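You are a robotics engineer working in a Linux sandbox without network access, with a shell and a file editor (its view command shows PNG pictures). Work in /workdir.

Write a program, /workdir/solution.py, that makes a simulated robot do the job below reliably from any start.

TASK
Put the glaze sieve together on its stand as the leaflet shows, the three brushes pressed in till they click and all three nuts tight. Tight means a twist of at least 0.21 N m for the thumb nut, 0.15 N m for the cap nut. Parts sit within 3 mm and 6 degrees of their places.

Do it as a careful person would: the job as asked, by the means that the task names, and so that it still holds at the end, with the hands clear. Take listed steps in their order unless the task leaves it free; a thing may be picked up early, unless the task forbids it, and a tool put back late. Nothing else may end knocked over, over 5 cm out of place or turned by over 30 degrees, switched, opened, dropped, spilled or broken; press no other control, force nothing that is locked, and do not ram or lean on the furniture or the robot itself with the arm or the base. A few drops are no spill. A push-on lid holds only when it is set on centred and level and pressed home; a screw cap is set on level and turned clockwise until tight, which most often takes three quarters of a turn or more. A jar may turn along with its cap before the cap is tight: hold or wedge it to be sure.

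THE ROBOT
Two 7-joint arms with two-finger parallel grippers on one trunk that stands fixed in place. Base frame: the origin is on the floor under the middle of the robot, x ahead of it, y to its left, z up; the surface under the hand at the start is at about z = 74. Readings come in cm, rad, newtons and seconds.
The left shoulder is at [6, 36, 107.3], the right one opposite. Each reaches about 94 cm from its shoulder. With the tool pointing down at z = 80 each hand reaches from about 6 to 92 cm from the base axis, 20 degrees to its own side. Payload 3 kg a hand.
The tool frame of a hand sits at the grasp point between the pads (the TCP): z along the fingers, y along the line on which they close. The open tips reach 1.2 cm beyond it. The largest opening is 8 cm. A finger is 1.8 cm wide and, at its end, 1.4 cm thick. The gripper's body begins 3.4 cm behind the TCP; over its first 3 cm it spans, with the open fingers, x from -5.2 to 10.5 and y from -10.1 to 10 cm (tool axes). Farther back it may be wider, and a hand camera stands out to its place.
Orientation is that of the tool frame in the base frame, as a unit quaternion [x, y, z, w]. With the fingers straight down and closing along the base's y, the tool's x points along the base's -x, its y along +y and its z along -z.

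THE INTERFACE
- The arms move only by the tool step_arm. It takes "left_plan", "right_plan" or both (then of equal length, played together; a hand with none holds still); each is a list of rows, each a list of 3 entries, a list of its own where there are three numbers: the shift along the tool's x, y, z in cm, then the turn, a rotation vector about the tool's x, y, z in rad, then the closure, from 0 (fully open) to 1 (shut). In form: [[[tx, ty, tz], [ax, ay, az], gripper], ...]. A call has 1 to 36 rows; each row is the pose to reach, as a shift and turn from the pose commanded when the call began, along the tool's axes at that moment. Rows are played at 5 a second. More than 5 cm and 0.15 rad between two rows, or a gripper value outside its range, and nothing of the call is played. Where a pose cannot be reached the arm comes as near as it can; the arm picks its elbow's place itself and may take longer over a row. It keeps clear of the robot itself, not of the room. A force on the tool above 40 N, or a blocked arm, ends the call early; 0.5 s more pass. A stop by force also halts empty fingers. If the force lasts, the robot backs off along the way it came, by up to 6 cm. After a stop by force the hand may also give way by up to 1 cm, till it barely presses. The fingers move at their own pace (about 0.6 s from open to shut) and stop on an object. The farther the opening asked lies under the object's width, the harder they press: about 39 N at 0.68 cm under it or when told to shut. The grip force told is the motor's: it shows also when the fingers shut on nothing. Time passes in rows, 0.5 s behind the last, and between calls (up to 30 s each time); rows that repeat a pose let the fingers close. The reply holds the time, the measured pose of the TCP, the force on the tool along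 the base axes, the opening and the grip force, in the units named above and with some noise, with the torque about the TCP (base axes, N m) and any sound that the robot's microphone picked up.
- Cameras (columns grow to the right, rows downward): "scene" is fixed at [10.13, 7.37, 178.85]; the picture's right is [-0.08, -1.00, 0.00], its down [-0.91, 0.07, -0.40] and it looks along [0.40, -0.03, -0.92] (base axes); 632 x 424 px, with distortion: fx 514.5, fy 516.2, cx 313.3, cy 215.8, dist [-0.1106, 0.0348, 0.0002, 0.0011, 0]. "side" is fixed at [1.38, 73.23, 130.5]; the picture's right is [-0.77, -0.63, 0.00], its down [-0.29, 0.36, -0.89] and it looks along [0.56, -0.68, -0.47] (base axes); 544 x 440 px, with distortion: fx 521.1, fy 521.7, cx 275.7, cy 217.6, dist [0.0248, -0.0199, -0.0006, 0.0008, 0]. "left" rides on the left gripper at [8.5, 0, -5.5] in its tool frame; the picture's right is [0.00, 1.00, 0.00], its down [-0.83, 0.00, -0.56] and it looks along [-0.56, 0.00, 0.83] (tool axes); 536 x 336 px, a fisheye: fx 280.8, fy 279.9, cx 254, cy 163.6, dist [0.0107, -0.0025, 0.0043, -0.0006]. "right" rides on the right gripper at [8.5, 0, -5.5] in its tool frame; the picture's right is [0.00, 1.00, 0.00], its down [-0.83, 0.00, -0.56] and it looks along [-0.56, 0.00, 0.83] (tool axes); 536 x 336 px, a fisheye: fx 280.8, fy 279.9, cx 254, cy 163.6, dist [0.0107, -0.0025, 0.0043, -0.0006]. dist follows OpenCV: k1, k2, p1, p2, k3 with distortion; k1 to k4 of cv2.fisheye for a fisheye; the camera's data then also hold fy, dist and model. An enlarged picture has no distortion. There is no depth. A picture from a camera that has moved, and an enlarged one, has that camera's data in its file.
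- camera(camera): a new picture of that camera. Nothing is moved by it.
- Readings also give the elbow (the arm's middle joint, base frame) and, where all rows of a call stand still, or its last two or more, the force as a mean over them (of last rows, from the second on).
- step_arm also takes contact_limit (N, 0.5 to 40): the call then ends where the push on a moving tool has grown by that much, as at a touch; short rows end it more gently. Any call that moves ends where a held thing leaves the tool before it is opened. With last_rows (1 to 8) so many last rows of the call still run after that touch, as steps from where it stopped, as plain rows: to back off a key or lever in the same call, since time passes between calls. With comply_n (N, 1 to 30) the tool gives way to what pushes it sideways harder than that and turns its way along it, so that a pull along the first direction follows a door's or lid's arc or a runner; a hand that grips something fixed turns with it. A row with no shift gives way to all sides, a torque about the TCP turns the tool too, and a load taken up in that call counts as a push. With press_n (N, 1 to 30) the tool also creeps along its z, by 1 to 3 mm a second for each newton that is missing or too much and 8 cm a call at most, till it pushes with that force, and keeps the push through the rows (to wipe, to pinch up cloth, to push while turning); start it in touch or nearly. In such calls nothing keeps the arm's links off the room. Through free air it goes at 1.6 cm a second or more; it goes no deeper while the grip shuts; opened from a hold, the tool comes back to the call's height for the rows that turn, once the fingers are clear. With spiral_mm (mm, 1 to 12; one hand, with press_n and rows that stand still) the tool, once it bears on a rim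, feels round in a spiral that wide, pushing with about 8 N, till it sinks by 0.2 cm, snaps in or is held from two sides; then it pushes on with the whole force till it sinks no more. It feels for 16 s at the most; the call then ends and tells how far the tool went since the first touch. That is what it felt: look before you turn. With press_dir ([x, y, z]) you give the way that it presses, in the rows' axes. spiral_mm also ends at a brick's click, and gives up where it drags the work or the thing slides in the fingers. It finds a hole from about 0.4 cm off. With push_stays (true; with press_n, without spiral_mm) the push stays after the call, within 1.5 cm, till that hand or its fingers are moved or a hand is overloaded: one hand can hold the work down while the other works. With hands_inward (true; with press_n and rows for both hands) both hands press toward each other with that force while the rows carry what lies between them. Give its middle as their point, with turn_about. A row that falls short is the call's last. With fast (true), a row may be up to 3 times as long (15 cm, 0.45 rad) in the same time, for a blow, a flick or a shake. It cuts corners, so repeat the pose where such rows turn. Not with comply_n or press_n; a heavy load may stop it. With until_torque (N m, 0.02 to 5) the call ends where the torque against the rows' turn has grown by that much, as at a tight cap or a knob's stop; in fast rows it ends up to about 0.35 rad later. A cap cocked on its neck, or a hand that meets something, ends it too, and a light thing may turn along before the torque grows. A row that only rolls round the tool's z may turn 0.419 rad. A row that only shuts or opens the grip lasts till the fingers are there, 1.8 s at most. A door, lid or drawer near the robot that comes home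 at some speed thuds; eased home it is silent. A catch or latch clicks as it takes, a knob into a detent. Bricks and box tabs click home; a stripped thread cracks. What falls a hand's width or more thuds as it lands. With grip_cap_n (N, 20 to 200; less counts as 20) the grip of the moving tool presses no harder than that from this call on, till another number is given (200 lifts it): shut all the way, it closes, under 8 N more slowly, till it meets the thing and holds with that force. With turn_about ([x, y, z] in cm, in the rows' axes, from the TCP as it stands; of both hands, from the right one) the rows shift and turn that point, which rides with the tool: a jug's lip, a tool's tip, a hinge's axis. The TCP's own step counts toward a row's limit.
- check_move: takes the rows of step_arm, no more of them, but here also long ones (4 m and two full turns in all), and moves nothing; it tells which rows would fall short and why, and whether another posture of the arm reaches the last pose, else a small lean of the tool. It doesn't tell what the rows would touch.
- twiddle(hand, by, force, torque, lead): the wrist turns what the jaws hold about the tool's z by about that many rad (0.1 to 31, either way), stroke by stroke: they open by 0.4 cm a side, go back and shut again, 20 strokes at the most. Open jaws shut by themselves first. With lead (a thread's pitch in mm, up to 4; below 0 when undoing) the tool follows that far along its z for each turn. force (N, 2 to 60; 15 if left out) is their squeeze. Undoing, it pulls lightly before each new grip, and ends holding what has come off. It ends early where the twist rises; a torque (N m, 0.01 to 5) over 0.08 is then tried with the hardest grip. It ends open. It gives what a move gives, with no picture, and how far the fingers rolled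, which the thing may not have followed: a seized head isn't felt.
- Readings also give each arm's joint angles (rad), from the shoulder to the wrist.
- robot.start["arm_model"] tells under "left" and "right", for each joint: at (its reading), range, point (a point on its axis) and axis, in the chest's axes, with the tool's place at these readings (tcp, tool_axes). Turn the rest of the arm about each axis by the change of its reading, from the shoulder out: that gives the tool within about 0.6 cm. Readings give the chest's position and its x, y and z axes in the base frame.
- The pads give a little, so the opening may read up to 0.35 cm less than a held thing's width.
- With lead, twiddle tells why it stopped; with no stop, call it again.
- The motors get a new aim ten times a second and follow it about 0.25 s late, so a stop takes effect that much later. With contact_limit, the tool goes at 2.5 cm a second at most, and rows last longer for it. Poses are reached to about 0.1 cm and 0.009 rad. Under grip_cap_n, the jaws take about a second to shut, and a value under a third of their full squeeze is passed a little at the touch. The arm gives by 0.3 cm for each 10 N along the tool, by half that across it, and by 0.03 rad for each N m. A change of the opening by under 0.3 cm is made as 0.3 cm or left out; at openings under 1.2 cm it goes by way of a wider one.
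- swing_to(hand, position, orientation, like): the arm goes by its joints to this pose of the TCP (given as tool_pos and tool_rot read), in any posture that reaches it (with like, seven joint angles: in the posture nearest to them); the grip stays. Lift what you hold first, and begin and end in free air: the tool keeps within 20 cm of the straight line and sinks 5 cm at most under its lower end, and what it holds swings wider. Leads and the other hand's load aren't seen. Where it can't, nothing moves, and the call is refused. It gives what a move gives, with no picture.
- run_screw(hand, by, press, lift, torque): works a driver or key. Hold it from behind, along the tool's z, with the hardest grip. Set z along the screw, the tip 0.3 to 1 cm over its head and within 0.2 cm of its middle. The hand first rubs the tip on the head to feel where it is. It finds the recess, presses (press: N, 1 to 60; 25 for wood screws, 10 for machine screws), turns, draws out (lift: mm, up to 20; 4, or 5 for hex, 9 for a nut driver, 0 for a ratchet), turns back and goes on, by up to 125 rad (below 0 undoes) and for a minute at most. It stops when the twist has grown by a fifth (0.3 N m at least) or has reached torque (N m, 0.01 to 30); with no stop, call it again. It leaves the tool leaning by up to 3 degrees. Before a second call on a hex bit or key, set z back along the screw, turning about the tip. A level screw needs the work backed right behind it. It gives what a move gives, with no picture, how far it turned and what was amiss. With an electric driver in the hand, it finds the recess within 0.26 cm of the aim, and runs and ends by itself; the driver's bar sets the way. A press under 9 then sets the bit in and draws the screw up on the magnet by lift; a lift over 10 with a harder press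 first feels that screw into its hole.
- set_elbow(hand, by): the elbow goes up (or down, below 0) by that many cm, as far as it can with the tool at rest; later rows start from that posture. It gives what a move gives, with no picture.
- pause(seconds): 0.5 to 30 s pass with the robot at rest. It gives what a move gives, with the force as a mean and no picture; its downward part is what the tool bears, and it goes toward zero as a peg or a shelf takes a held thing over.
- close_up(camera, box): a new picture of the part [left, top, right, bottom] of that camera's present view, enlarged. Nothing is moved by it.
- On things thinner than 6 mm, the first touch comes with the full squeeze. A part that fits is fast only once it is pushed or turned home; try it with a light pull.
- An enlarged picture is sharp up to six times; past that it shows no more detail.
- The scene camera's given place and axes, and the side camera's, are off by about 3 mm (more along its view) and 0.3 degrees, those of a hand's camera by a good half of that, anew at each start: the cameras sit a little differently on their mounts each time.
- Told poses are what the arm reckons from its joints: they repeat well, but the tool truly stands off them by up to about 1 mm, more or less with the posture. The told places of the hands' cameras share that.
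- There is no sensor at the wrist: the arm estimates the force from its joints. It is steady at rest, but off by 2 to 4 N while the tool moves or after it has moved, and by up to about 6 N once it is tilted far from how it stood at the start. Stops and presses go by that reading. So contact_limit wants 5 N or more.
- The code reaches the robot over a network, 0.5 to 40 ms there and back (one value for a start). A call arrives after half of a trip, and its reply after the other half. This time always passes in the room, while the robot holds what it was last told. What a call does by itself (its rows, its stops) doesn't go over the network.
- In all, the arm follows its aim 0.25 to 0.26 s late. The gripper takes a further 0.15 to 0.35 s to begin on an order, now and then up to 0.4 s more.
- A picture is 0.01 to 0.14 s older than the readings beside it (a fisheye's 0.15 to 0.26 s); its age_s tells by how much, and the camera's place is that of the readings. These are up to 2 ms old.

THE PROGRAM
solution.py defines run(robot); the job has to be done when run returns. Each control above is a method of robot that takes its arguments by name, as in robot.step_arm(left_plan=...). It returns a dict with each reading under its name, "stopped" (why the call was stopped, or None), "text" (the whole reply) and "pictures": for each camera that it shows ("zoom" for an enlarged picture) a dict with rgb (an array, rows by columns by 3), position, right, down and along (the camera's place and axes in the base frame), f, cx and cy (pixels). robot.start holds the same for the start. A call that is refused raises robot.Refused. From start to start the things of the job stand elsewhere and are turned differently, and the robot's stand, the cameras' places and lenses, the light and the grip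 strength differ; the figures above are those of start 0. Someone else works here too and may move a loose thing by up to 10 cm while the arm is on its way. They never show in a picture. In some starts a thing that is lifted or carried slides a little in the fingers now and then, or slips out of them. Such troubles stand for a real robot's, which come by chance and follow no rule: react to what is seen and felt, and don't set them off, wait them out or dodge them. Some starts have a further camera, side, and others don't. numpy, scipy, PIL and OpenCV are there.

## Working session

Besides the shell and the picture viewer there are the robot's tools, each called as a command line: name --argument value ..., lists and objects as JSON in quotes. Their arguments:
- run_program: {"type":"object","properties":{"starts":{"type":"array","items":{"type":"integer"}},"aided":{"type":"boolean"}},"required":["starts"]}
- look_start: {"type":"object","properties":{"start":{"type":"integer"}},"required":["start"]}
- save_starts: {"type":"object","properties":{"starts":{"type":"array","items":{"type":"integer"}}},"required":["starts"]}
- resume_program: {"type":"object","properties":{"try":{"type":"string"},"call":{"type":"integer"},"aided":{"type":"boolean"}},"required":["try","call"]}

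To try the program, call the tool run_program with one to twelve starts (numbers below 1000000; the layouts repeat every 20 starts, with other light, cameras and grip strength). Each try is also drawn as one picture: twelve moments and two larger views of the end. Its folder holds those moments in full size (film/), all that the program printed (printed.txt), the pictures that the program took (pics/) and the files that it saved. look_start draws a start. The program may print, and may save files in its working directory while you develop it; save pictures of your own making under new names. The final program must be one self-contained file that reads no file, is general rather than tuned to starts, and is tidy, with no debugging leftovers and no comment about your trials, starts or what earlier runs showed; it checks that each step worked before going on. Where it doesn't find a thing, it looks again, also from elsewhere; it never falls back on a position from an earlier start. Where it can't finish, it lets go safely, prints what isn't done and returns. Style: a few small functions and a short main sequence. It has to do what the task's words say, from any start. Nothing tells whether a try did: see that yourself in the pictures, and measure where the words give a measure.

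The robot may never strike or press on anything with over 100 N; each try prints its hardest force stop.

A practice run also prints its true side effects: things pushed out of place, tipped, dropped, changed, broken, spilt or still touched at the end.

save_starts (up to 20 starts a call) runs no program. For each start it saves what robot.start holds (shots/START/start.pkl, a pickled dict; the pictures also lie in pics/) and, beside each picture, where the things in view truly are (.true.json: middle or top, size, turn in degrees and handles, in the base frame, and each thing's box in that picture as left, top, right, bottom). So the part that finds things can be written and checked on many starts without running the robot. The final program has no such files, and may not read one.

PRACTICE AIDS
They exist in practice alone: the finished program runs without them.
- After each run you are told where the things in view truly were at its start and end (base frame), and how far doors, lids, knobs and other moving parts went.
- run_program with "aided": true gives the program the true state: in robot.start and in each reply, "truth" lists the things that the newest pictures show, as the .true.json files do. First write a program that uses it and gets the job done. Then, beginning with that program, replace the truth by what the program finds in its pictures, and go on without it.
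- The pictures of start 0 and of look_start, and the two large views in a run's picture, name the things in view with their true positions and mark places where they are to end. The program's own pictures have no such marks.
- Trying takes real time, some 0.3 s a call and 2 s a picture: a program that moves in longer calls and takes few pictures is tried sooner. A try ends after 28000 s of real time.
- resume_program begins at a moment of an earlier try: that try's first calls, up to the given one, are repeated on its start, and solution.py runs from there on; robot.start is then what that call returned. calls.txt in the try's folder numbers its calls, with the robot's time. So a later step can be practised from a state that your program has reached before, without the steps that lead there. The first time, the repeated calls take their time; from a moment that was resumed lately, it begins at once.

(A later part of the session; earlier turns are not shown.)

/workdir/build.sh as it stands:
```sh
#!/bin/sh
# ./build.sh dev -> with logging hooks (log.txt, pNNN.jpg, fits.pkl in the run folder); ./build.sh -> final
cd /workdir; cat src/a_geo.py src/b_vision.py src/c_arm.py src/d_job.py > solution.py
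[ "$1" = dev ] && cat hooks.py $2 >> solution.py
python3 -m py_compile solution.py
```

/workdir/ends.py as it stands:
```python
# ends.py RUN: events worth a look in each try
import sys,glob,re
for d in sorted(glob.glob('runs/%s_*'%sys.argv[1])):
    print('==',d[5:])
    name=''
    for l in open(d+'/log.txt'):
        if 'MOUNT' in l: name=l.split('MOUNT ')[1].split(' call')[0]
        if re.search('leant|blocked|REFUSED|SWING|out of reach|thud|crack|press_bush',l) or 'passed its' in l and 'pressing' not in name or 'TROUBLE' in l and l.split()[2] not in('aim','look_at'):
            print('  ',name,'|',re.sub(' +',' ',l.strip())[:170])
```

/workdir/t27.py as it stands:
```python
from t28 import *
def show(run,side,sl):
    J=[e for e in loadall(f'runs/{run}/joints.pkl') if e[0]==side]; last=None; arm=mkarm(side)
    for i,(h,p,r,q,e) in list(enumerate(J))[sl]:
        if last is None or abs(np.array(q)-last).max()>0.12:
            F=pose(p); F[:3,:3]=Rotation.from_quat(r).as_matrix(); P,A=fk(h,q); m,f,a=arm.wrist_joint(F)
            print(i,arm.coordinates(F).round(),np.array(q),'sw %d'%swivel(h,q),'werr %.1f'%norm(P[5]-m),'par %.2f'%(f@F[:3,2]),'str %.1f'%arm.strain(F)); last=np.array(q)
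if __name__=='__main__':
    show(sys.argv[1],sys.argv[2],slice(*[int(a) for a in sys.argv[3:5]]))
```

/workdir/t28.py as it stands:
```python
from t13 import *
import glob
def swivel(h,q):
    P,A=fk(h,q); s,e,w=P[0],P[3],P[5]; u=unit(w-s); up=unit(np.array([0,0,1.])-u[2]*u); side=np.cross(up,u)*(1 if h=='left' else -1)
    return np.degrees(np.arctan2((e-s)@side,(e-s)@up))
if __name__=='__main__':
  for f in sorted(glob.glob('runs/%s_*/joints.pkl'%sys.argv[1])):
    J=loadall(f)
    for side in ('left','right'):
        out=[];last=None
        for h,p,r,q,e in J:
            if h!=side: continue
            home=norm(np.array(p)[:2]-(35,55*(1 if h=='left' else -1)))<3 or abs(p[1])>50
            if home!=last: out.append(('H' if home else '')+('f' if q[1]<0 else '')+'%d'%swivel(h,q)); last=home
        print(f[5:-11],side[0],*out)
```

```bash
cd /workdir && export OMP_NUM_THREADS=1; python3 t27.py 039_start300 right -60 -20 | tail -32; echo; python3 t27.py 039_start301 right -25 -1; W=190 ./lg 039 300 'MOUNT right thumb' 40
```

```text
199 [68.  2. 78. 33.  0.  0.] [ 0.44  0.96  0.13  1.38 -0.14  0.81  0.05] sw 6 werr 0.7 par 0.58 str 2.2
202 [68.  2. 85. 33.  0.  0.] [ 0.43  0.82  0.14  1.42 -0.13  0.91  0.04] sw 6 werr 0.6 par 0.58 str 1.9
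203 [ 44. -16.  79.  80.   0.  -0.] [ 0.18  0.31  0.24  2.59 -0.26  0.27 -0.73] sw 4 werr 1.8 par 0.90 str 0.0
211 [ 42. -12.  88. -61.   0.  10.] [0.38 0.05 0.18 2.61 0.35 0.5  1.32] sw 0 werr 0.9 par 0.89 str 1.1
213 [ 42. -12.  81. -61.   0.  10.] [0.37 0.24 0.2  2.6  0.42 0.33 1.23] sw 2 werr 0.4 par 0.89 str 1.1
215 [ 42. -12.  75. -61.   0.  10.] [0.36 0.43 0.22 2.54 0.44 0.18 1.19] sw 5 werr 0.2 par 0.89 str 1.1
217 [ 42. -12.  87. -61.   0.  10.] [0.4  0.05 0.17 2.61 0.35 0.5  1.31] sw 0 werr 0.9 par 0.89 str 1.1
218 [ 51.   8.  95. -25.  -0.  10.] [0.51 0.42 0.25 1.82 0.08 0.99 1.12] sw 5 werr 1.0 par 0.63 str 0.9
224 [51.  8. 91. 64.  0. 10.] [ 0.44  0.56  0.41  1.72 -0.29  1.08 -0.15] sw 12 werr 1.2 par 0.53 str 0.4
228 [ 35. -55. 110.   0.   0.   0.] [-0.36 -0.67 -0.2   2.61 -0.13  1.2  -0.47] sw 9 werr 1.1 par 0.96 str 0.0
231 [51.  8. 97. 90.  0. -0.] [ 0.46  0.36  0.34  1.87 -0.15  0.94 -0.69] sw 6 werr 0.9 par 0.71 str 0.1

139 [57. -2. 90. 78. -0.  0.] [ 0.23  0.44  0.37  1.97 -0.23  0.77 -0.63] sw 8 werr 1.2 par 0.73 str 0.0
141 [57. -2. 90. -3.  0. -0.] [ 0.47  0.42  0.12  1.97 -0.08  0.74  0.68] sw 2 werr 0.4 par 0.73 str 0.4
143 [56. 10. 96. 86. -0.  0.] [ 0.43  0.56  0.39  1.61 -0.24  1.02 -0.61] sw 11 werr 1.2 par 0.63 str 0.9
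146 [ 35. -55. 110.   0.   0.  -0.] [-0.39 -0.66 -0.17  2.6  -0.11  1.19 -0.49] sw 7 werr 0.9 par 0.96 str 0.0
148 [  51.   -2.   93.   60.   -0. -100.] [-0.27  0.49  0.65  2.49  2.37  1.38 -3.19] sw 17 werr 2.2 par 0.11 str 0.0
149 [  53.    2.   93.   61.   -0. -100.] [-0.18  0.57  0.65  2.36  2.43  1.3  -3.21] sw 19 werr 2.5 par 0.18 str 0.0
152 [  51.   -2.   93.   60.    0. -100.] [-0.25  0.48  0.63  2.5   2.38  1.38 -3.18] sw 16 werr 2.2 par 0.12 str 0.0
153 [ 39. -38. 108.  23.  -0. -38.] [ 0.64 -0.71 -0.63  2.55  2.85 -0.57 -3.33] sw 29 werr 2.4 par 0.82 str 0.0
157 [ 35. -55. 110.   0.   0.  -0.] [ 0.   -0.76 -0.5   2.6  -0.35  1.25 -0.26] sw 25 werr 2.8 par 0.96 str 0.0
158 [  51.   -2.   93.   60.   -0. -100.] [-0.26  0.49  0.64  2.5   2.38  1.37 -3.19] sw 16 werr 2.2 par 0.12 str 0.0
159 [  53.    2.   93.   60.    0. -100.] [-0.17  0.57  0.65  2.36  2.44  1.3  -3.2 ] sw 19 werr 2.4 par 0.19 str 0.0
162 [  51.   -2.   93.   60.    0. -100.] [-0.25  0.49  0.63  2.5   2.38  1.39 -3.19] sw 16 werr 2.2 par 0.11 str 0.0
 966 788 === MOUNT right thumb nut call 435
 969 788 in_reach plan_to_seat 150 thumb nut 2.3 left [ 38. 9. 76. -30. 0. -27.] [ 52. -2. 91. -134. 0. -27.]
 977 801 recognise p088 thumb nut r2 0.63 [38.02 9.14 74. ] y0.0 t0.0
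 977 801 look_at ok 0.24
 980 806 step_arm 445 left {'cl': 12} [38.09, 8.99, 77.84] F [-2.5, 0.3, -0.2] w 4.11 ['left hand out of reach: row 8 (row 8: joint 3, 6 at its end ; short by 0.7 cm and 0.017 rad)']
 980 806 pick_up TROUBLE the left hand was held up on its way
 985 818 elbow left [35.01, 55.03, 110.0] [-0.96 -0.7 0.33]
 985 818 free_hands ok
1009 818 in_reach plan_to_seat 150 thumb nut 3.0 right [ 38. 9. 76. 30. 0. -27.] [ 52. -2. 91. 76. 0. -27.]
1019 841 recognise p100 thumb nut r2 0.68 [38.09 8.9 74. ] y0.0 t0.0
1019 841 look_at ok 0.17
1023 848 pick_up ok
1031 854 step_arm 475 right {} [50.9, -1.2, 92.83] F [-0.7, 2.0, -0.4] w 2.86 ['right hand out of reach: row 17 (row 17: joint 5, 6, 7 at its end ; short by 0.8 cm and 0.035 rad)']
1032 855 elbow right [50.95, -1.21, 92.82] [-0.11 0.65 0.86]
1034 856 step_arm 477 right {'cl': 12} [51.15, -1.4, 92.7] F [-1.7, 1.5, 0.1] w 2.86 ['right hand out of reach: row 2 (row 2: joint 6, 7 at its end ; short by 0.6 cm and 0.035 rad)']
1036 857 fit aim p101 NUT 0.87 [51.21 -1.28 90.93] y44.4 t0.8 d [ 0.02 0.15 -0.04] ERR [ 0.1 -0.08 -0.02] y-93 t1
1036 857 fit find_seat p101 STAND 0.74 [50.7 7.93 74. ] y6.3 t0.0 d [ 0.08 -0.08 0. ] 
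1036 857 aim goal [ 51.73 -1.83 90.78 74.4 0.3 -27.44] held [ 0.7 -0.01 1.64]
1040 860 fit aim p102 NUT 0.87 [51.71 -1.69 90.3 ] y44.4 t0.9 d [ 0.03 0.08 -0. ] ERR [ 0.1 0.01 -0.05] y-93 t1
1041 860 fit find_seat p102 STAND 0.78 [50.7 7.94 74. ] y6.3 t0.0 d [-0.01 0.01 0. ] 
1041 860 aim goal [ 51.69 -1.9 90.78 74.4 0.33 -27.37] held [ 0.63 -0.02 1.68]
1048 867 step_arm 487 right {'cl': 10} [51.68, -1.85, 90.76] F [-4.1, 0.3, 4.3] w 2.86 []
1049 867 set_in ok
1053 871 fit is_seated p103 NUT 0.72 [51.76 -1.7 88.92] y44.3 t1.0 d [ 0.01 0. -0.08] ERR [ 0.07 -0.08 -0.03] y-93 t0
1053 871 fit is_seated p103 NUT 0.72 [51.77 -1.71 88.93] y44.3 t1.1 d [ 0.01 -0.01 -0.05] ERR [ 0.07 -0.1 -0.02] y-93 t0
1053 871 leave_seated ok
1053 871 === MOUNT tightening the left thumb nut call 492
1054 874 step_arm 494 right {} [51.51, -1.93, 93.28] F [0.0, 1.8, -1.5] w 4.06 ['right hand out of reach: row 1 (row 1: joint 6, 7 at its end ; short by 1.0 cm and 0.017 rad)']
1054 874 tighten TROUBLE the right hand was held up on its way
1055 875 step_arm 495 right {} [51.42, -1.92, 94.14] F [-0.4, 1.9, -0.5] w 4.06 ['right hand out of reach: row 2 (row 2: joint 6, 7 at its end ; short by 0.9 cm and 0.0 rad)']
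1056 876 elbow right [51.41, -1.91, 94.13] [-0.19 0.65 0.95]
1057 879 step_arm 497 right {} [42.09, -31.87, 94.77] F [-0.1, 0.0, 0.3] w 4.06 ['right hand out of reach: row 14 (row 14: joint 5, 6 at its end ; short by 1.1 cm and 0.035 rad)']
1058 880 step_arm 498 right {} [42.09, -31.85, 94.98] F [0.5, -0.2, -0.1] w 4.06 ['right hand out of reach: row 1 (row 1: joint 5, 6 at its end ; short by 1.7 cm and 0.0 rad)']
1061 885 SWING right [34.96, -54.98, 110.02]
1061 885 free_hands ok
1074 892 elbow right [34.98, -54.97, 109.96] [-0.27 -0.69 -0.27]
1080 902 fit find_nut p109 NUT 0.73 [51.75 -1.67 88.87] y44.3 t0.0 d [-0. 0.03 -0.13] ERR [ 0.05 -0.07 -0.08] y-93 t0
1128 959 twiddle 517 right {'by': 15} [51.73, -1.71, 90.02] F [-1.1, -0.4, 0.9] w 4.52 ['fingers rolled: 14.992', 'strokes: 6']
1131 960 fit find_nut p110 NUT 0.78 [51.69 -1.76 88.59] y44.3 t0.0 d [-0.06 -0.09 -0.28] ERR [-0.01 -0.16 -0.06] y129 t0
1192 1018 twiddle 521 right {'by': 15} [51.7, -1.69, 89.8] F [0.6, -0.1, 0.6] w 4.47 ['fingers rolled: 14.992', 'strokes: 6']
```

```bash
cd /workdir && ./build.sh dev && diff -r src src_039 && echo same
```

```text
same
```

run_program --starts '[405,407,411,413,416,418,425,431,406,410,433,436]'

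```text
start 405: the program ran to its end; ended at 1543 s after 698 calls; force stops 0; side effects: none; picture: runs/040_start405/film.png
truly, at the start (base frame, cm): mesh screen middle [51.7, 46.2, 75.8], turned -114.0 degrees; brush rotor middle [55.0, -12.0, 78.9], turned -59.0 degrees; sieve hopper middle [72.7, 34.9, 77.0], turned 111.0 degrees; sieve bridge middle [70.8, -29.8, 74.6], turned 143.0 degrees; brass bush middle [54.2, -22.2, 75.1], turned 115.0 degrees; sieve crank middle [78.2, 10.4, 76.3], turned 97.0 degrees; sieve brush middle [58.6, -2.2, 75.7], turned -8.0 degrees; sieve brush middle [48.2, 8.5, 75.7], turned -162.0 degrees; sieve brush middle [76.4, 1.7, 75.7], turned 42.0 degrees; thumb nut middle [53.6, 24.4, 74.7], turned -163.0 degrees; thumb nut middle [48.0, 25.4, 74.7], turned 31.0 degrees; cap nut middle [82.3, -8.3, 74.9], turned -55.0 degrees; catch bowl middle [66.7, 12.1, 76.3], turned 2.0 degrees
truly, at the end (base frame, cm): mesh screen middle [66.7, 12.1, 82.2], turned -142.0 degrees; brush rotor middle [67.5, 12.1, 87.1], turned -91.0 degrees; sieve hopper middle [66.7, 12.2, 84.0], turned 136.0 degrees; sieve bridge middle [66.6, 12.2, 87.6], turned -88.0 degrees; brass bush middle [66.7, 12.2, 88.2], turned 96.0 degrees; sieve crank middle [66.9, 9.6, 91.9], turned -86.0 degrees; sieve brush middle [69.9, 12.1, 82.6], turned 113.0 degrees; sieve brush middle [65.0, 15.0, 82.6], turned 57.0 degrees; sieve brush middle [64.9, 9.3, 82.6], turned 98.0 degrees; thumb nut middle [66.4, 21.8, 89.0], turned 87.0 degrees; thumb nut middle [67.1, 2.4, 89.0], turned -3.0 degrees; cap nut middle [66.7, 12.1, 91.7], turned -48.0 degrees
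the crank is not where it was; looking again
The sieve is together.
real 1801 s

start 407: the program ran to its end; ended at 1492 s after 651 calls; force stops 1, the hardest at 40 N; side effects: none; picture: runs/040_start407/film.png
truly, at the start (base frame, cm): mesh screen middle [38.6, 37.7, 75.8], turned 13.0 degrees; brush rotor middle [43.6, -11.4, 78.9], turned -125.0 degrees; sieve hopper middle [56.8, 35.4, 77.0], turned -95.0 degrees; sieve bridge middle [53.6, -14.3, 74.6], turned -96.0 degrees; brass bush middle [39.2, -25.9, 75.1], turned -158.0 degrees; sieve crank middle [68.8, -19.2, 76.3], turned -177.0 degrees; sieve brush middle [30.6, -25.4, 75.7], turned 155.0 degrees; sieve brush middle [42.1, 2.2, 75.7], turned 151.0 degrees; sieve brush middle [69.0, -11.9, 75.7], turned -54.0 degrees; thumb nut middle [61.5, -2.0, 74.7], turned 43.0 degrees; thumb nut middle [60.5, 5.2, 74.7], turned 128.0 degrees; cap nut middle [65.1, 22.6, 74.9], turned -103.0 degrees; leaflet middle [78.1, 14.9, 87.3], turned -90.0 degrees; catch bowl middle [50.7, 12.3, 76.3], turned -1.0 degrees
truly, at the end (base frame, cm): mesh screen middle [50.7, 12.4, 82.2], turned -7.0 degrees; brush rotor middle [51.5, 12.4, 87.1], turned -95.0 degrees; sieve hopper middle [50.7, 12.3, 84.0], turned -74.0 degrees; sieve bridge middle [50.6, 12.3, 87.6], turned -91.0 degrees; brass bush middle [50.7, 12.4, 88.1], turned -135.0 degrees; sieve crank middle [50.7, 9.9, 91.9], turned -89.0 degrees; sieve brush middle [54.0, 12.2, 82.6], turned 129.0 degrees; sieve brush middle [49.3, 15.4, 82.6], turned 27.0 degrees; sieve brush middle [48.8, 9.7, 82.6], turned 2.0 degrees; thumb nut middle [50.8, 22.0, 89.0], turned -23.0 degrees; thumb nut middle [50.5, 2.6, 89.0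], turned -153.0 degrees; cap nut middle [50.7, 12.4, 91.7], turned 0.0 degrees
The sieve is together.
real 1673 s

start 411: the program ran to its end; ended at 1486 s after 650 calls; force stops 0; side effects: none; picture: runs/040_start411/film.png
truly, at the start (base frame, cm): mesh screen middle [48.5, 24.3, 75.8], turned -4.0 degrees; brush rotor middle [54.7, -33.2, 78.9], turned 140.0 degrees; sieve hopper middle [65.3, 28.7, 77.0], turned 99.0 degrees; sieve bridge middle [73.0, -24.2, 74.6], turned -53.0 degrees; brass bush middle [86.4, -18.4, 75.1], turned -94.0 degrees; sieve crank middle [52.4, -12.9, 76.3], turned -116.0 degrees; sieve brush middle [79.9, 18.5, 75.7], turned -163.0 degrees; sieve brush middle [53.3, 5.9, 75.7], turned -151.0 degrees; sieve brush middle [56.2, -21.0, 75.7], turned 47.0 degrees; thumb nut middle [42.3, 10.9, 74.7], turned -9.0 degrees; thumb nut middle [53.1, -1.5, 74.7], turned -179.0 degrees; cap nut middle [70.9, -8.6, 74.9], turned -55.0 degrees; catch bowl middle [63.0, 7.1, 76.3], turned 9.0 degrees
truly, at the end (base frame, cm): mesh screen middle [63.1, 7.2, 82.2], turned 5.0 degrees; brush rotor middle [63.9, 7.3, 87.1], turned -84.0 degrees; sieve hopper middle [63.1, 7.1, 84.0], turned 132.0 degrees; sieve bridge middle [63.1, 7.2, 87.6], turned 99.0 degrees; brass bush middle [63.1, 7.2, 88.2], turned -155.0 degrees; sieve crank middle [63.6, 4.7, 91.9], turned -78.0 degrees; sieve brush middle [66.4, 7.5, 82.6], turned 42.0 degrees; sieve brush middle [61.8, 4.2, 82.6], turned -85.0 degrees; sieve brush middle [61.2, 9.8, 82.6], turned 90.0 degrees; thumb nut middle [61.5, 16.7, 89.0], turned -65.0 degrees; thumb nut middle [64.6, -2.5, 89.0], turned 173.0 degrees; cap nut middle [63.1, 7.2, 91.7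], turned -22.0 degrees
The sieve is together.
real 1740 s

start 413: the program ran to its end; ended at 1472 s after 630 calls; force stops 0; side effects: none; picture: runs/040_start413/film.png
truly, at the start (base frame, cm): mesh screen middle [53.6, 24.1, 75.8], turned -114.0 degrees; brush rotor middle [51.1, -13.3, 78.9], turned 104.0 degrees; sieve hopper middle [79.5, 24.3, 77.0], turned -5.0 degrees; sieve bridge middle [76.3, -20.1, 74.6], turned -120.0 degrees; brass bush middle [53.3, -31.4, 75.1], turned -118.0 degrees; sieve crank middle [78.0, -5.4, 76.3], turned 170.0 degrees; sieve brush middle [61.8, -18.1, 75.7], turned -107.0 degrees; sieve brush middle [46.1, -23.8, 75.7], turned -24.0 degrees; sieve brush middle [43.3, -34.7, 75.7], turned 22.0 degrees; thumb nut middle [56.9, 7.1, 74.7], turned 165.0 degrees; thumb nut middle [67.0, 26.8, 74.7], turned 158.0 degrees; cap nut middle [44.9, -1.8, 74.9], turned 134.0 degrees; catch bowl middle [66.1, 0.9, 76.3], turned -10.0 degrees
truly, at the end (base frame, cm): mesh screen middle [66.1, 1.0, 82.2], turned -134.0 degrees; brush rotor middle [66.9, 0.8, 87.1], turned -102.0 degrees; sieve hopper middle [66.1, 0.9, 84.0], turned -2.0 degrees; sieve bridge middle [66.2, 0.9, 87.6], turned -100.0 degrees; brass bush middle [66.1, 0.9, 88.2], turned -115.0 degrees; sieve crank middle [65.8, -1.5, 91.9], turned -96.0 degrees; sieve brush middle [63.9, -1.5, 82.6], turned 71.0 degrees; sieve brush middle [69.3, 0.4, 82.6], turned -93.0 degrees; sieve brush middle [65.1, 4.1, 82.7], turned 90.0 degrees; thumb nut middle [64.4, -8.6, 89.0], turned 80.0 degrees; thumb nut middle [67.8, 10.5, 89.0], turned 119.0 degrees; cap nut middle [66.1, 0.9, 91.7], turned 151.0 degrees
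The sieve is together.
real 1737 s

start 416: the program ran to its end; ended at 1367 s after 604 calls; force stops 0; side effects: none; picture: runs/040_start416/film.png
truly, at the start (base frame, cm): mesh screen middle [36.8, 13.1, 75.8], turned 1.0 degrees; brush rotor middle [33.0, -23.1, 78.9], turned 126.0 degrees; sieve hopper middle [57.1, 23.2, 77.0], turned 9.0 degrees; sieve bridge middle [67.4, -14.8, 74.6], turned 86.0 degrees; brass bush middle [56.1, -24.9, 75.1], turned -145.0 degrees; sieve crank middle [63.0, -33.8, 76.3], turned 60.0 degrees; sieve brush middle [57.4, -18.4, 75.7], turned -10.0 degrees; sieve brush middle [43.9, -41.6, 75.7], turned -79.0 degrees; sieve brush middle [43.0, -25.5, 75.7], turned 127.0 degrees; thumb nut middle [67.6, 3.3, 74.7], turned 141.0 degrees; thumb nut middle [32.0, 2.7, 74.7], turned -166.0 degrees; cap nut middle [48.6, -19.9, 74.9], turned -1.0 degrees; catch bowl middle [51.3, -3.1, 76.3], turned -6.0 degrees; leaflet middle [82.6, -8.0, 87.3], turned -93.0 degrees
truly, at the end (base frame, cm): mesh screen middle [51.3, -3.1, 82.2], turned 15.0 degrees; brush rotor middle [52.2, -3.2, 87.1], turned -99.0 degrees; sieve hopper middle [51.3, -3.2, 84.0], turned -41.0 degrees; sieve bridge middle [51.3, -3.1, 87.6], turned 84.0 degrees; brass bush middle [51.4, -3.1, 88.1], turned -111.0 degrees; sieve crank middle [51.2, -5.6, 91.9], turned -94.0 degrees; sieve brush middle [49.3, -5.6, 82.6], turned 112.0 degrees; sieve brush middle [50.2, 0.0, 82.6], turned 21.0 degrees; sieve brush middle [54.6, -3.6, 82.6], turned 56.0 degrees; thumb nut middle [52.3, 6.5, 89.0], turned -127.0 degrees; thumb nut middle [50.3, -12.8, 89.0], turned -176.0 degrees; cap nut middle [51.4, -3.1, 91.7], turned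 16.0 degrees
The sieve is together.
real 1539 s

start 418: the program ran to its end; ended at 1458 s after 638 calls; force stops 0; side effects: none; picture: runs/040_start418/film.png
truly, at the start (base frame, cm): mesh screen middle [63.3, 34.3, 75.8], turned 15.0 degrees; brush rotor middle [45.8, -16.2, 78.9], turned -94.0 degrees; sieve hopper middle [88.3, 26.2, 77.0], turned -80.0 degrees; sieve bridge middle [71.1, -35.6, 74.6], turned 92.0 degrees; brass bush middle [77.7, -9.8, 75.1], turned 123.0 degrees; sieve crank middle [81.5, 0.3, 76.3], turned 136.0 degrees; sieve brush middle [59.1, -36.6, 75.7], turned 93.0 degrees; sieve brush middle [48.9, -33.5, 75.7], turned 89.0 degrees; sieve brush middle [58.3, 9.0, 75.7], turned 142.0 degrees; thumb nut middle [52.3, 8.0, 74.7], turned 92.0 degrees; thumb nut middle [77.3, 12.3, 74.7], turned 138.0 degrees; cap nut middle [54.7, 1.2, 74.9], turned 15.0 degrees; catch bowl middle [67.8, 1.1, 76.3], turned -11.0 degrees
truly, at the end (base frame, cm): mesh screen middle [67.9, 1.2, 82.2], turned 12.0 degrees; brush rotor middle [68.7, 1.0, 87.1], turned -103.0 degrees; sieve hopper middle [67.8, 1.1, 84.0], turned -68.0 degrees; sieve bridge middle [67.9, 1.2, 87.6], turned 79.0 degrees; brass bush middle [68.0, 1.2, 88.1], turned 63.0 degrees; sieve crank middle [67.6, -1.3, 91.9], turned -98.0 degrees; sieve brush middle [71.1, 0.5, 82.6], turned 37.0 degrees; sieve brush middle [65.6, -1.2, 82.6], turned -93.0 degrees; sieve brush middle [66.9, 4.4, 82.7], turned 99.0 degrees; thumb nut middle [69.7, 10.6, 89.0], turned 65.0 degrees; thumb nut middle [66.0, -8.4, 89.0], turned 139.0 degrees; cap nut middle [67.9, 1.2, 91.7], turned -26.0 degrees
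The sieve is together.
real 1759 s

start 425: the program ran to its end; ended at 1576 s after 681 calls; force stops 1, the hardest at 40 N; side effects: none; picture: runs/040_start425/film.png
truly, at the start (base frame, cm): mesh screen middle [51.7, 46.2, 75.8], turned -114.0 degrees; brush rotor middle [55.0, -12.0, 78.9], turned -59.0 degrees; sieve hopper middle [72.7, 34.9, 77.0], turned 111.0 degrees; sieve bridge middle [70.8, -29.8, 74.6], turned 143.0 degrees; brass bush middle [54.2, -22.2, 75.1], turned 115.0 degrees; sieve crank middle [78.2, 10.4, 76.3], turned 97.0 degrees; sieve brush middle [58.6, -2.2, 75.7], turned -8.0 degrees; sieve brush middle [48.2, 8.5, 75.7], turned -162.0 degrees; sieve brush middle [76.4, 1.7, 75.7], turned 42.0 degrees; thumb nut middle [53.6, 24.4, 74.7], turned -163.0 degrees; thumb nut middle [48.0, 25.4, 74.7], turned 31.0 degrees; cap nut middle [82.3, -8.3, 74.9], turned -55.0 degrees
truly, at the end (base frame, cm): mesh screen middle [66.7, 12.1, 82.2], turned -142.0 degrees; brush rotor middle [67.6, 12.1, 87.1], turned -92.0 degrees; sieve hopper middle [66.7, 12.1, 84.0], turned 137.0 degrees; sieve bridge middle [66.7, 12.2, 87.6], turned -88.0 degrees; brass bush middle [66.8, 12.1, 88.2], turned 90.0 degrees; sieve crank middle [66.9, 9.7, 91.9], turned -87.0 degrees; sieve brush middle [70.1, 12.0, 82.6], turned 110.0 degrees; sieve brush middle [65.2, 15.1, 82.6], turned 56.0 degrees; sieve brush middle [65.0, 9.4, 82.6], turned 118.0 degrees; thumb nut middle [66.4, 21.8, 89.0], turned 176.0 degrees; thumb nut middle [67.1, 2.4, 89.0], turned 20.0 degrees; cap nut middle [66.8, 12.2, 91.7], turned -95.0 degrees
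the crank is not where it was; looking again
The sieve is together.
real 1895 s

start 431: the program ran to its end; ended at 1556 s after 648 calls; force stops 0; side effects: none; picture: runs/040_start431/film.png
truly, at the start (base frame, cm): mesh screen middle [48.5, 24.3, 75.8], turned -4.0 degrees; brush rotor middle [54.7, -33.2, 78.9], turned 140.0 degrees; sieve hopper middle [65.3, 28.7, 77.0], turned 99.0 degrees; sieve bridge middle [73.0, -24.2, 74.6], turned -53.0 degrees; brass bush middle [86.4, -18.4, 75.1], turned -94.0 degrees; sieve crank middle [52.4, -12.9, 76.3], turned -116.0 degrees; sieve brush middle [79.9, 18.5, 75.7], turned -163.0 degrees; sieve brush middle [53.3, 5.9, 75.7], turned -151.0 degrees; sieve brush middle [56.2, -21.0, 75.7], turned 47.0 degrees; thumb nut middle [42.3, 10.9, 74.7], turned -9.0 degrees; thumb nut middle [53.1, -1.5, 74.7], turned -179.0 degrees; cap nut middle [70.9, -8.6, 74.9], turned -55.0 degrees; catch bowl middle [63.0, 7.1, 76.3], turned 9.0 degrees
truly, at the end (base frame, cm): mesh screen middle [63.2, 7.1, 82.2], turned 9.0 degrees; brush rotor middle [64.0, 7.2, 87.1], turned -84.0 degrees; sieve hopper middle [63.0, 7.2, 84.0], turned 132.0 degrees; sieve bridge middle [63.0, 7.1, 87.6], turned 100.0 degrees; brass bush middle [63.1, 7.1, 88.1], turned -125.0 degrees; sieve crank middle [63.7, 4.7, 91.9], turned -78.0 degrees; sieve brush middle [66.5, 7.5, 82.6], turned 44.0 degrees; sieve brush middle [61.8, 4.1, 82.6], turned -82.0 degrees; sieve brush middle [61.2, 9.8, 82.6], turned 100.0 degrees; thumb nut middle [64.6, -2.5, 89.0], turned -28.0 degrees; thumb nut middle [61.5, 16.7, 89.0], turned 49.0 degrees; cap nut middle [63.2, 7.1, 91.7], turned -58.0 degrees
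The sieve is together.
real 1816 s

start 406: the program ran to its end; ended at 1497 s after 641 calls; force stops 0; side effects: none; picture: runs/040_start406/film.png
truly, at the start (base frame, cm): mesh screen middle [53.6, 22.3, 75.8], turned 107.0 degrees; brush rotor middle [45.3, -23.6, 78.9], turned 113.0 degrees; sieve hopper middle [86.7, 28.8, 77.0], turned 65.0 degrees; sieve bridge middle [64.4, -22.8, 74.6], turned -29.0 degrees; brass bush middle [71.0, -36.6, 75.1], turned 55.0 degrees; sieve crank middle [53.1, 5.7, 76.3], turned -177.0 degrees; sieve brush middle [76.4, 8.5, 75.7], turned -4.0 degrees; sieve brush middle [53.8, -3.5, 75.7], turned -127.0 degrees; sieve brush middle [75.8, -5.6, 75.7], turned 41.0 degrees; thumb nut middle [56.2, -12.1, 74.7], turned 48.0 degrees; thumb nut middle [71.0, 29.9, 74.7], turned -104.0 degrees; cap nut middle [76.1, 13.3, 74.9], turned -59.0 degrees
truly, at the end (base frame, cm): mesh screen middle [65.3, 4.2, 82.2], turned 101.0 degrees; brush rotor middle [66.1, 4.0, 87.1], turned -101.0 degrees; sieve hopper middle [65.3, 4.2, 84.0], turned 70.0 degrees; sieve bridge middle [65.3, 4.2, 87.6], turned 83.0 degrees; brass bush middle [65.3, 4.2, 88.2], turned 78.0 degrees; sieve crank middle [65.1, 1.7, 91.9], turned -95.0 degrees; sieve brush middle [64.2, 7.3, 82.6], turned -176.0 degrees; sieve brush middle [68.6, 3.6, 82.6], turned 31.0 degrees; sieve brush middle [63.2, 1.7, 82.6], turned 143.0 degrees; thumb nut middle [64.0, -5.5, 89.0], turned 57.0 degrees; thumb nut middle [66.5, 13.7, 89.0], turned -118.0 degrees; cap nut middle [65.3, 4.2, 91.7], turned -156.0 degrees
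The sieve is together.
real 1751 s

start 410: the program ran to its end; ended at 1441 s after 636 calls; force stops 0; side effects: none; picture: runs/040_start410/film.png
truly, at the start (base frame, cm): mesh screen middle [49.1, 31.5, 75.8], turned -13.0 degrees; brush rotor middle [39.4, -20.0, 78.9], turned 61.0 degrees; sieve hopper middle [67.1, 18.9, 77.0], turned -16.0 degrees; sieve bridge middle [61.4, -20.9, 74.6], turned -180.0 degrees; brass bush middle [47.3, -26.6, 75.1], turned 155.0 degrees; sieve crank middle [72.9, -38.3, 76.3], turned -152.0 degrees; sieve brush middle [48.7, -32.1, 75.7], turned -120.0 degrees; sieve brush middle [72.4, -1.8, 75.7], turned -143.0 degrees; sieve brush middle [62.8, -38.3, 75.7], turned 79.0 degrees; thumb nut middle [44.0, 8.4, 74.7], turned 161.0 degrees; thumb nut middle [43.2, 1.0, 74.7], turned 123.0 degrees; cap nut middle [68.8, 4.2, 74.9], turned -27.0 degrees; catch bowl middle [57.4, -2.3, 76.3], turned -11.0 degrees
truly, at the end (base frame, cm): mesh screen middle [57.3, -2.3, 82.2], turned -27.0 degrees; brush rotor middle [58.1, -2.6, 87.1], turned -105.0 degrees; sieve hopper middle [57.3, -2.4, 84.0], turned -14.0 degrees; sieve bridge middle [57.2, -2.4, 87.6], turned 79.0 degrees; brass bush middle [57.2, -2.4, 88.2], turned -179.0 degrees; sieve crank middle [56.8, -4.8, 91.9], turned -100.0 degrees; sieve brush middle [60.4, -3.2, 82.6], turned 165.0 degrees; sieve brush middle [54.9, -4.7, 82.6], turned 145.0 degrees; sieve brush middle [56.4, 0.8, 82.6], turned 142.0 degrees; thumb nut middle [59.1, 7.2, 89.0], turned -167.0 degrees; thumb nut middle [55.6, -11.9, 89.0], turned 62.0 degrees; cap nut middle [57.3, -2.3, 91.7], turned 52.0 degrees
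The sieve is together.
real 1713 s

start 433: the program ran to its end; ended at 1459 s after 614 calls; force stops 0; side effects: none; picture: runs/040_start433/film.png
truly, at the start (base frame, cm): mesh screen middle [53.6, 24.1, 75.8], turned -114.0 degrees; brush rotor middle [51.1, -13.3, 78.9], turned 104.0 degrees; sieve hopper middle [79.5, 24.3, 77.0], turned -5.0 degrees; sieve bridge middle [76.3, -20.1, 74.6], turned -120.0 degrees; brass bush middle [53.3, -31.4, 75.1], turned -118.0 degrees; sieve crank middle [78.0, -5.4, 76.3], turned 170.0 degrees; sieve brush middle [61.8, -18.1, 75.7], turned -107.0 degrees; sieve brush middle [46.1, -23.8, 75.7], turned -24.0 degrees; sieve brush middle [43.3, -34.7, 75.7], turned 22.0 degrees; thumb nut middle [56.9, 7.1, 74.7], turned 165.0 degrees; thumb nut middle [67.0, 26.8, 74.7], turned 158.0 degrees; cap nut middle [44.9, -1.8, 74.9], turned 134.0 degrees; catch bowl middle [66.1, 0.9, 76.3], turned -10.0 degrees
truly, at the end (base frame, cm): mesh screen middle [66.2, 0.9, 82.2], turned -124.0 degrees; brush rotor middle [67.0, 0.7, 87.1], turned -103.0 degrees; sieve hopper middle [66.2, 0.9, 84.0], turned -3.0 degrees; sieve bridge middle [66.1, 0.9, 87.6], turned -100.0 degrees; brass bush middle [66.2, 0.9, 88.2], turned -116.0 degrees; sieve crank middle [65.9, -1.6, 91.9], turned -98.0 degrees; sieve brush middle [64.0, -1.5, 82.6], turned 70.0 degrees; sieve brush middle [69.4, 0.2, 82.6], turned -96.0 degrees; sieve brush middle [65.2, 4.0, 82.6], turned 90.0 degrees; thumb nut middle [67.8, 10.5, 89.0], turned 148.0 degrees; thumb nut middle [64.4, -8.6, 89.0], turned 114.0 degrees; cap nut middle [66.2, 0.9, 91.7], turned -159.0 degrees
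The sieve is together.
real 1648 s

start 436: the program ran to its end; ended at 1364 s after 613 calls; force stops 0; side effects: none; picture: runs/040_start436/film.png
truly, at the start (base frame, cm): mesh screen middle [36.8, 13.1, 75.8], turned 1.0 degrees; brush rotor middle [33.0, -23.1, 78.9], turned 126.0 degrees; sieve hopper middle [57.1, 23.2, 77.0], turned 9.0 degrees; sieve bridge middle [67.4, -14.8, 74.6], turned 86.0 degrees; brass bush middle [56.1, -24.9, 75.1], turned -145.0 degrees; sieve crank middle [63.0, -33.8, 76.3], turned 60.0 degrees; sieve brush middle [57.4, -18.4, 75.7], turned -10.0 degrees; sieve brush middle [43.9, -41.6, 75.7], turned -79.0 degrees; sieve brush middle [43.0, -25.5, 75.7], turned 127.0 degrees; thumb nut middle [67.6, 3.3, 74.7], turned 141.0 degrees; thumb nut middle [32.0, 2.7, 74.7], turned -166.0 degrees; cap nut middle [48.6, -19.9, 74.9], turned -1.0 degrees; catch bowl middle [51.3, -3.1, 76.3], turned -6.0 degrees; leaflet middle [82.6, -8.0, 87.3], turned -93.0 degrees
truly, at the end (base frame, cm): mesh screen middle [51.2, -3.0, 82.2], turned 14.0 degrees; brush rotor middle [52.1, -3.2, 87.1], turned -100.0 degrees; sieve hopper middle [51.3, -3.1, 84.0], turned -44.0 degrees; sieve bridge middle [51.3, -3.2, 87.6], turned 84.0 degrees; brass bush middle [51.3, -3.1, 88.2], turned -112.0 degrees; sieve crank middle [51.1, -5.6, 91.9], turned -95.0 degrees; sieve brush middle [49.1, -5.5, 82.6], turned 111.0 degrees; sieve brush middle [50.2, 0.1, 82.7], turned 21.0 degrees; sieve brush middle [54.5, -3.6, 82.6], turned 56.0 degrees; thumb nut middle [52.3, 6.5, 89.0], turned 35.0 degrees; thumb nut middle [50.3, -12.8, 89.0], turned -175.0 degrees; cap nut middle [51.3, -3.1, 91.7], turned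 -98.0 degrees
The sieve is together.
real 1629 s
```

```bash
cd /workdir && python3 ends.py 040 | grep -v press_bush | cut -c1-200; grep -n 'crank' runs/040_start405/log.txt | cut -c1-170 | head -24; grep -n 'crank' runs/040_start425/log.txt | cut -c1-170 | head -16
```

```text
== 040_start405
   screen | 305 119 pick_up TROUBLE the crank is not where it was
== 040_start406
== 040_start407
== 040_start410
== 040_start411
== 040_start413
== 040_start416
== 040_start418
== 040_start425
   screen | 306 126 pick_up TROUBLE the crank is not where it was
== 040_start431
== 040_start433
== 040_start436
39: 231   45 recognise p034 crank r3 0.76 [78.4   7.85 74.  ] y97.3 t0.0
40: 232   45 recognise p035 crank r3 0.78 [78.39  7.85 74.  ] y97.3 t0.0
55: 273  105 in_reach plan_to_open_spot 46 crank 4.5 left [ 78.  13.  78. -13.   0.   0.] [ 50.  19.  78. -70.   0.   0.]
56: 280  118 recognise p000 crank r2 0.00 [78.39  7.85 74.  ] y97.3 t0.0
57: 305  119 recognise p000 crank r11 0.00 [78.39  7.85 74.  ] y97.3 t0.0
58: 305  119 look_at TROUBLE the crank is not where it was
59: 305  119 pick_up TROUBLE the crank is not where it was
90: 439  138 recognise p066 crank r3 0.76 [78.4   7.85 74.  ] y97.3 t0.0
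91: 441  138 recognise p067 crank r3 0.77 [78.39  7.85 74.  ] y97.3 t0.0
96: 461  138 in_reach plan_to_open_spot 46 crank 5.3 left [  78.   13.   78. -163.    0.    0.] [ 46.  17.  78. -80.   0.   0.]
98: 470  190 recognise p072 crank r2 0.64 [78.49  7.92 74.  ] y96.9 t0.0
102: 489  211 recognise p073 crank r2 0.71 [50.74 17.02 74.  ] y-179.7 t0.0
311:1297 1120 === MOUNT crank call 544
314:1317 1141 in_reach plan_to_open_spot 150 crank 0.3 left [ 46.  17.  78. -70.   0.   0.] [ 49.  -6.  78. -90.   0.   0.]
315:1324 1153 recognise p126 crank r2 0.68 [50.7  17.05 74.  ] y-179.8 t0.0
319:1339 1172 recognise p127 crank r2 0.66 [53.49 -7.66 74.  ] y160.8 t0.0
322:1340 1172 in_reach plan_to_seat 7 crank 2.3 left [  53.   -7.   75. -199.    0.   -0.] [ 67.  12.  91. -27.   0.   0.]
324:1347 1182 recognise p128 crank r2 0.63 [53.56 -7.74 74.  ] y160.6 t0.0
356:1433 1275    fit crank_direction p136 CRANK 0.48 [66.43 12.19 89.7 ] y-117.7 t0.0 d [ 0.25 -0.01  0.  ] 
357:1433 1275 crank_direction ok -117.74
367:1747 1486 === MOUNT turning the crank to the right call 675
368:1752 1494    fit crank_direction p141 CRANK 0.59 [66.55 12.19 89.7 ] y-120.2 t0.0 d [-0.03 -0.01  0.  ] 
369:1752 1494 crank_direction ok -120.22
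373:1801 1542    fit crank_direction p143 CRANK 0.59 [66.58 12.17 89.7 ] y-86.0 t0.0 d [ 0.2  -0.02  0.  ] 
39: 218   45 recognise p036 crank r3 0.74 [78.31  7.79 74.  ] y96.9 t0.0
40: 220   45 recognise p037 crank r3 0.74 [78.31  7.79 74.  ] y96.9 t0.0
41: 222   45 recognise p038 crank r3 0.73 [78.31  7.79 74.  ] y96.9 t0.0
42: 225   45 recognise p039 crank r3 0.72 [78.31  7.8  74.  ] y97.0 t0.0
57: 289  109 in_reach plan_to_open_spot 46 crank 4.8 left [78. 13. 78. -3.  0.  0.] [ 51.   4.  78. -20.   0.   0.]
58: 296  125 recognise p000 crank r2 0.00 [78.31  7.79 74.  ] y96.9 t0.0
59: 306  126 recognise p000 crank r11 0.00 [78.31  7.79 74.  ] y96.9 t0.0
60: 306  126 look_at TROUBLE the crank is not where it was
61: 306  126 pick_up TROUBLE the crank is not where it was
92: 440  143 recognise p072 crank r3 0.74 [78.31  7.79 74.  ] y96.9 t0.0
93: 442  143 recognise p073 crank r3 0.74 [78.31  7.79 74.  ] y96.9 t0.0
94: 444  143 recognise p074 crank r3 0.72 [78.31  7.79 74.  ] y96.9 t0.0
99: 474  143 in_reach plan_to_open_spot 46 crank 5.3 left [  78.   13.   78. -163.    0.    0.] [ 48.   2.  78. -80.   0.   0.]
100: 484  198 recognise p079 crank r2 0.65 [78.48  7.88 74.  ] y97.4 t0.0
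104: 504  219 recognise p080 crank r2 0.69 [53.38  1.5  74.  ] y179.9 t0.0
311:1321 1131 === MOUNT crank call 553
```

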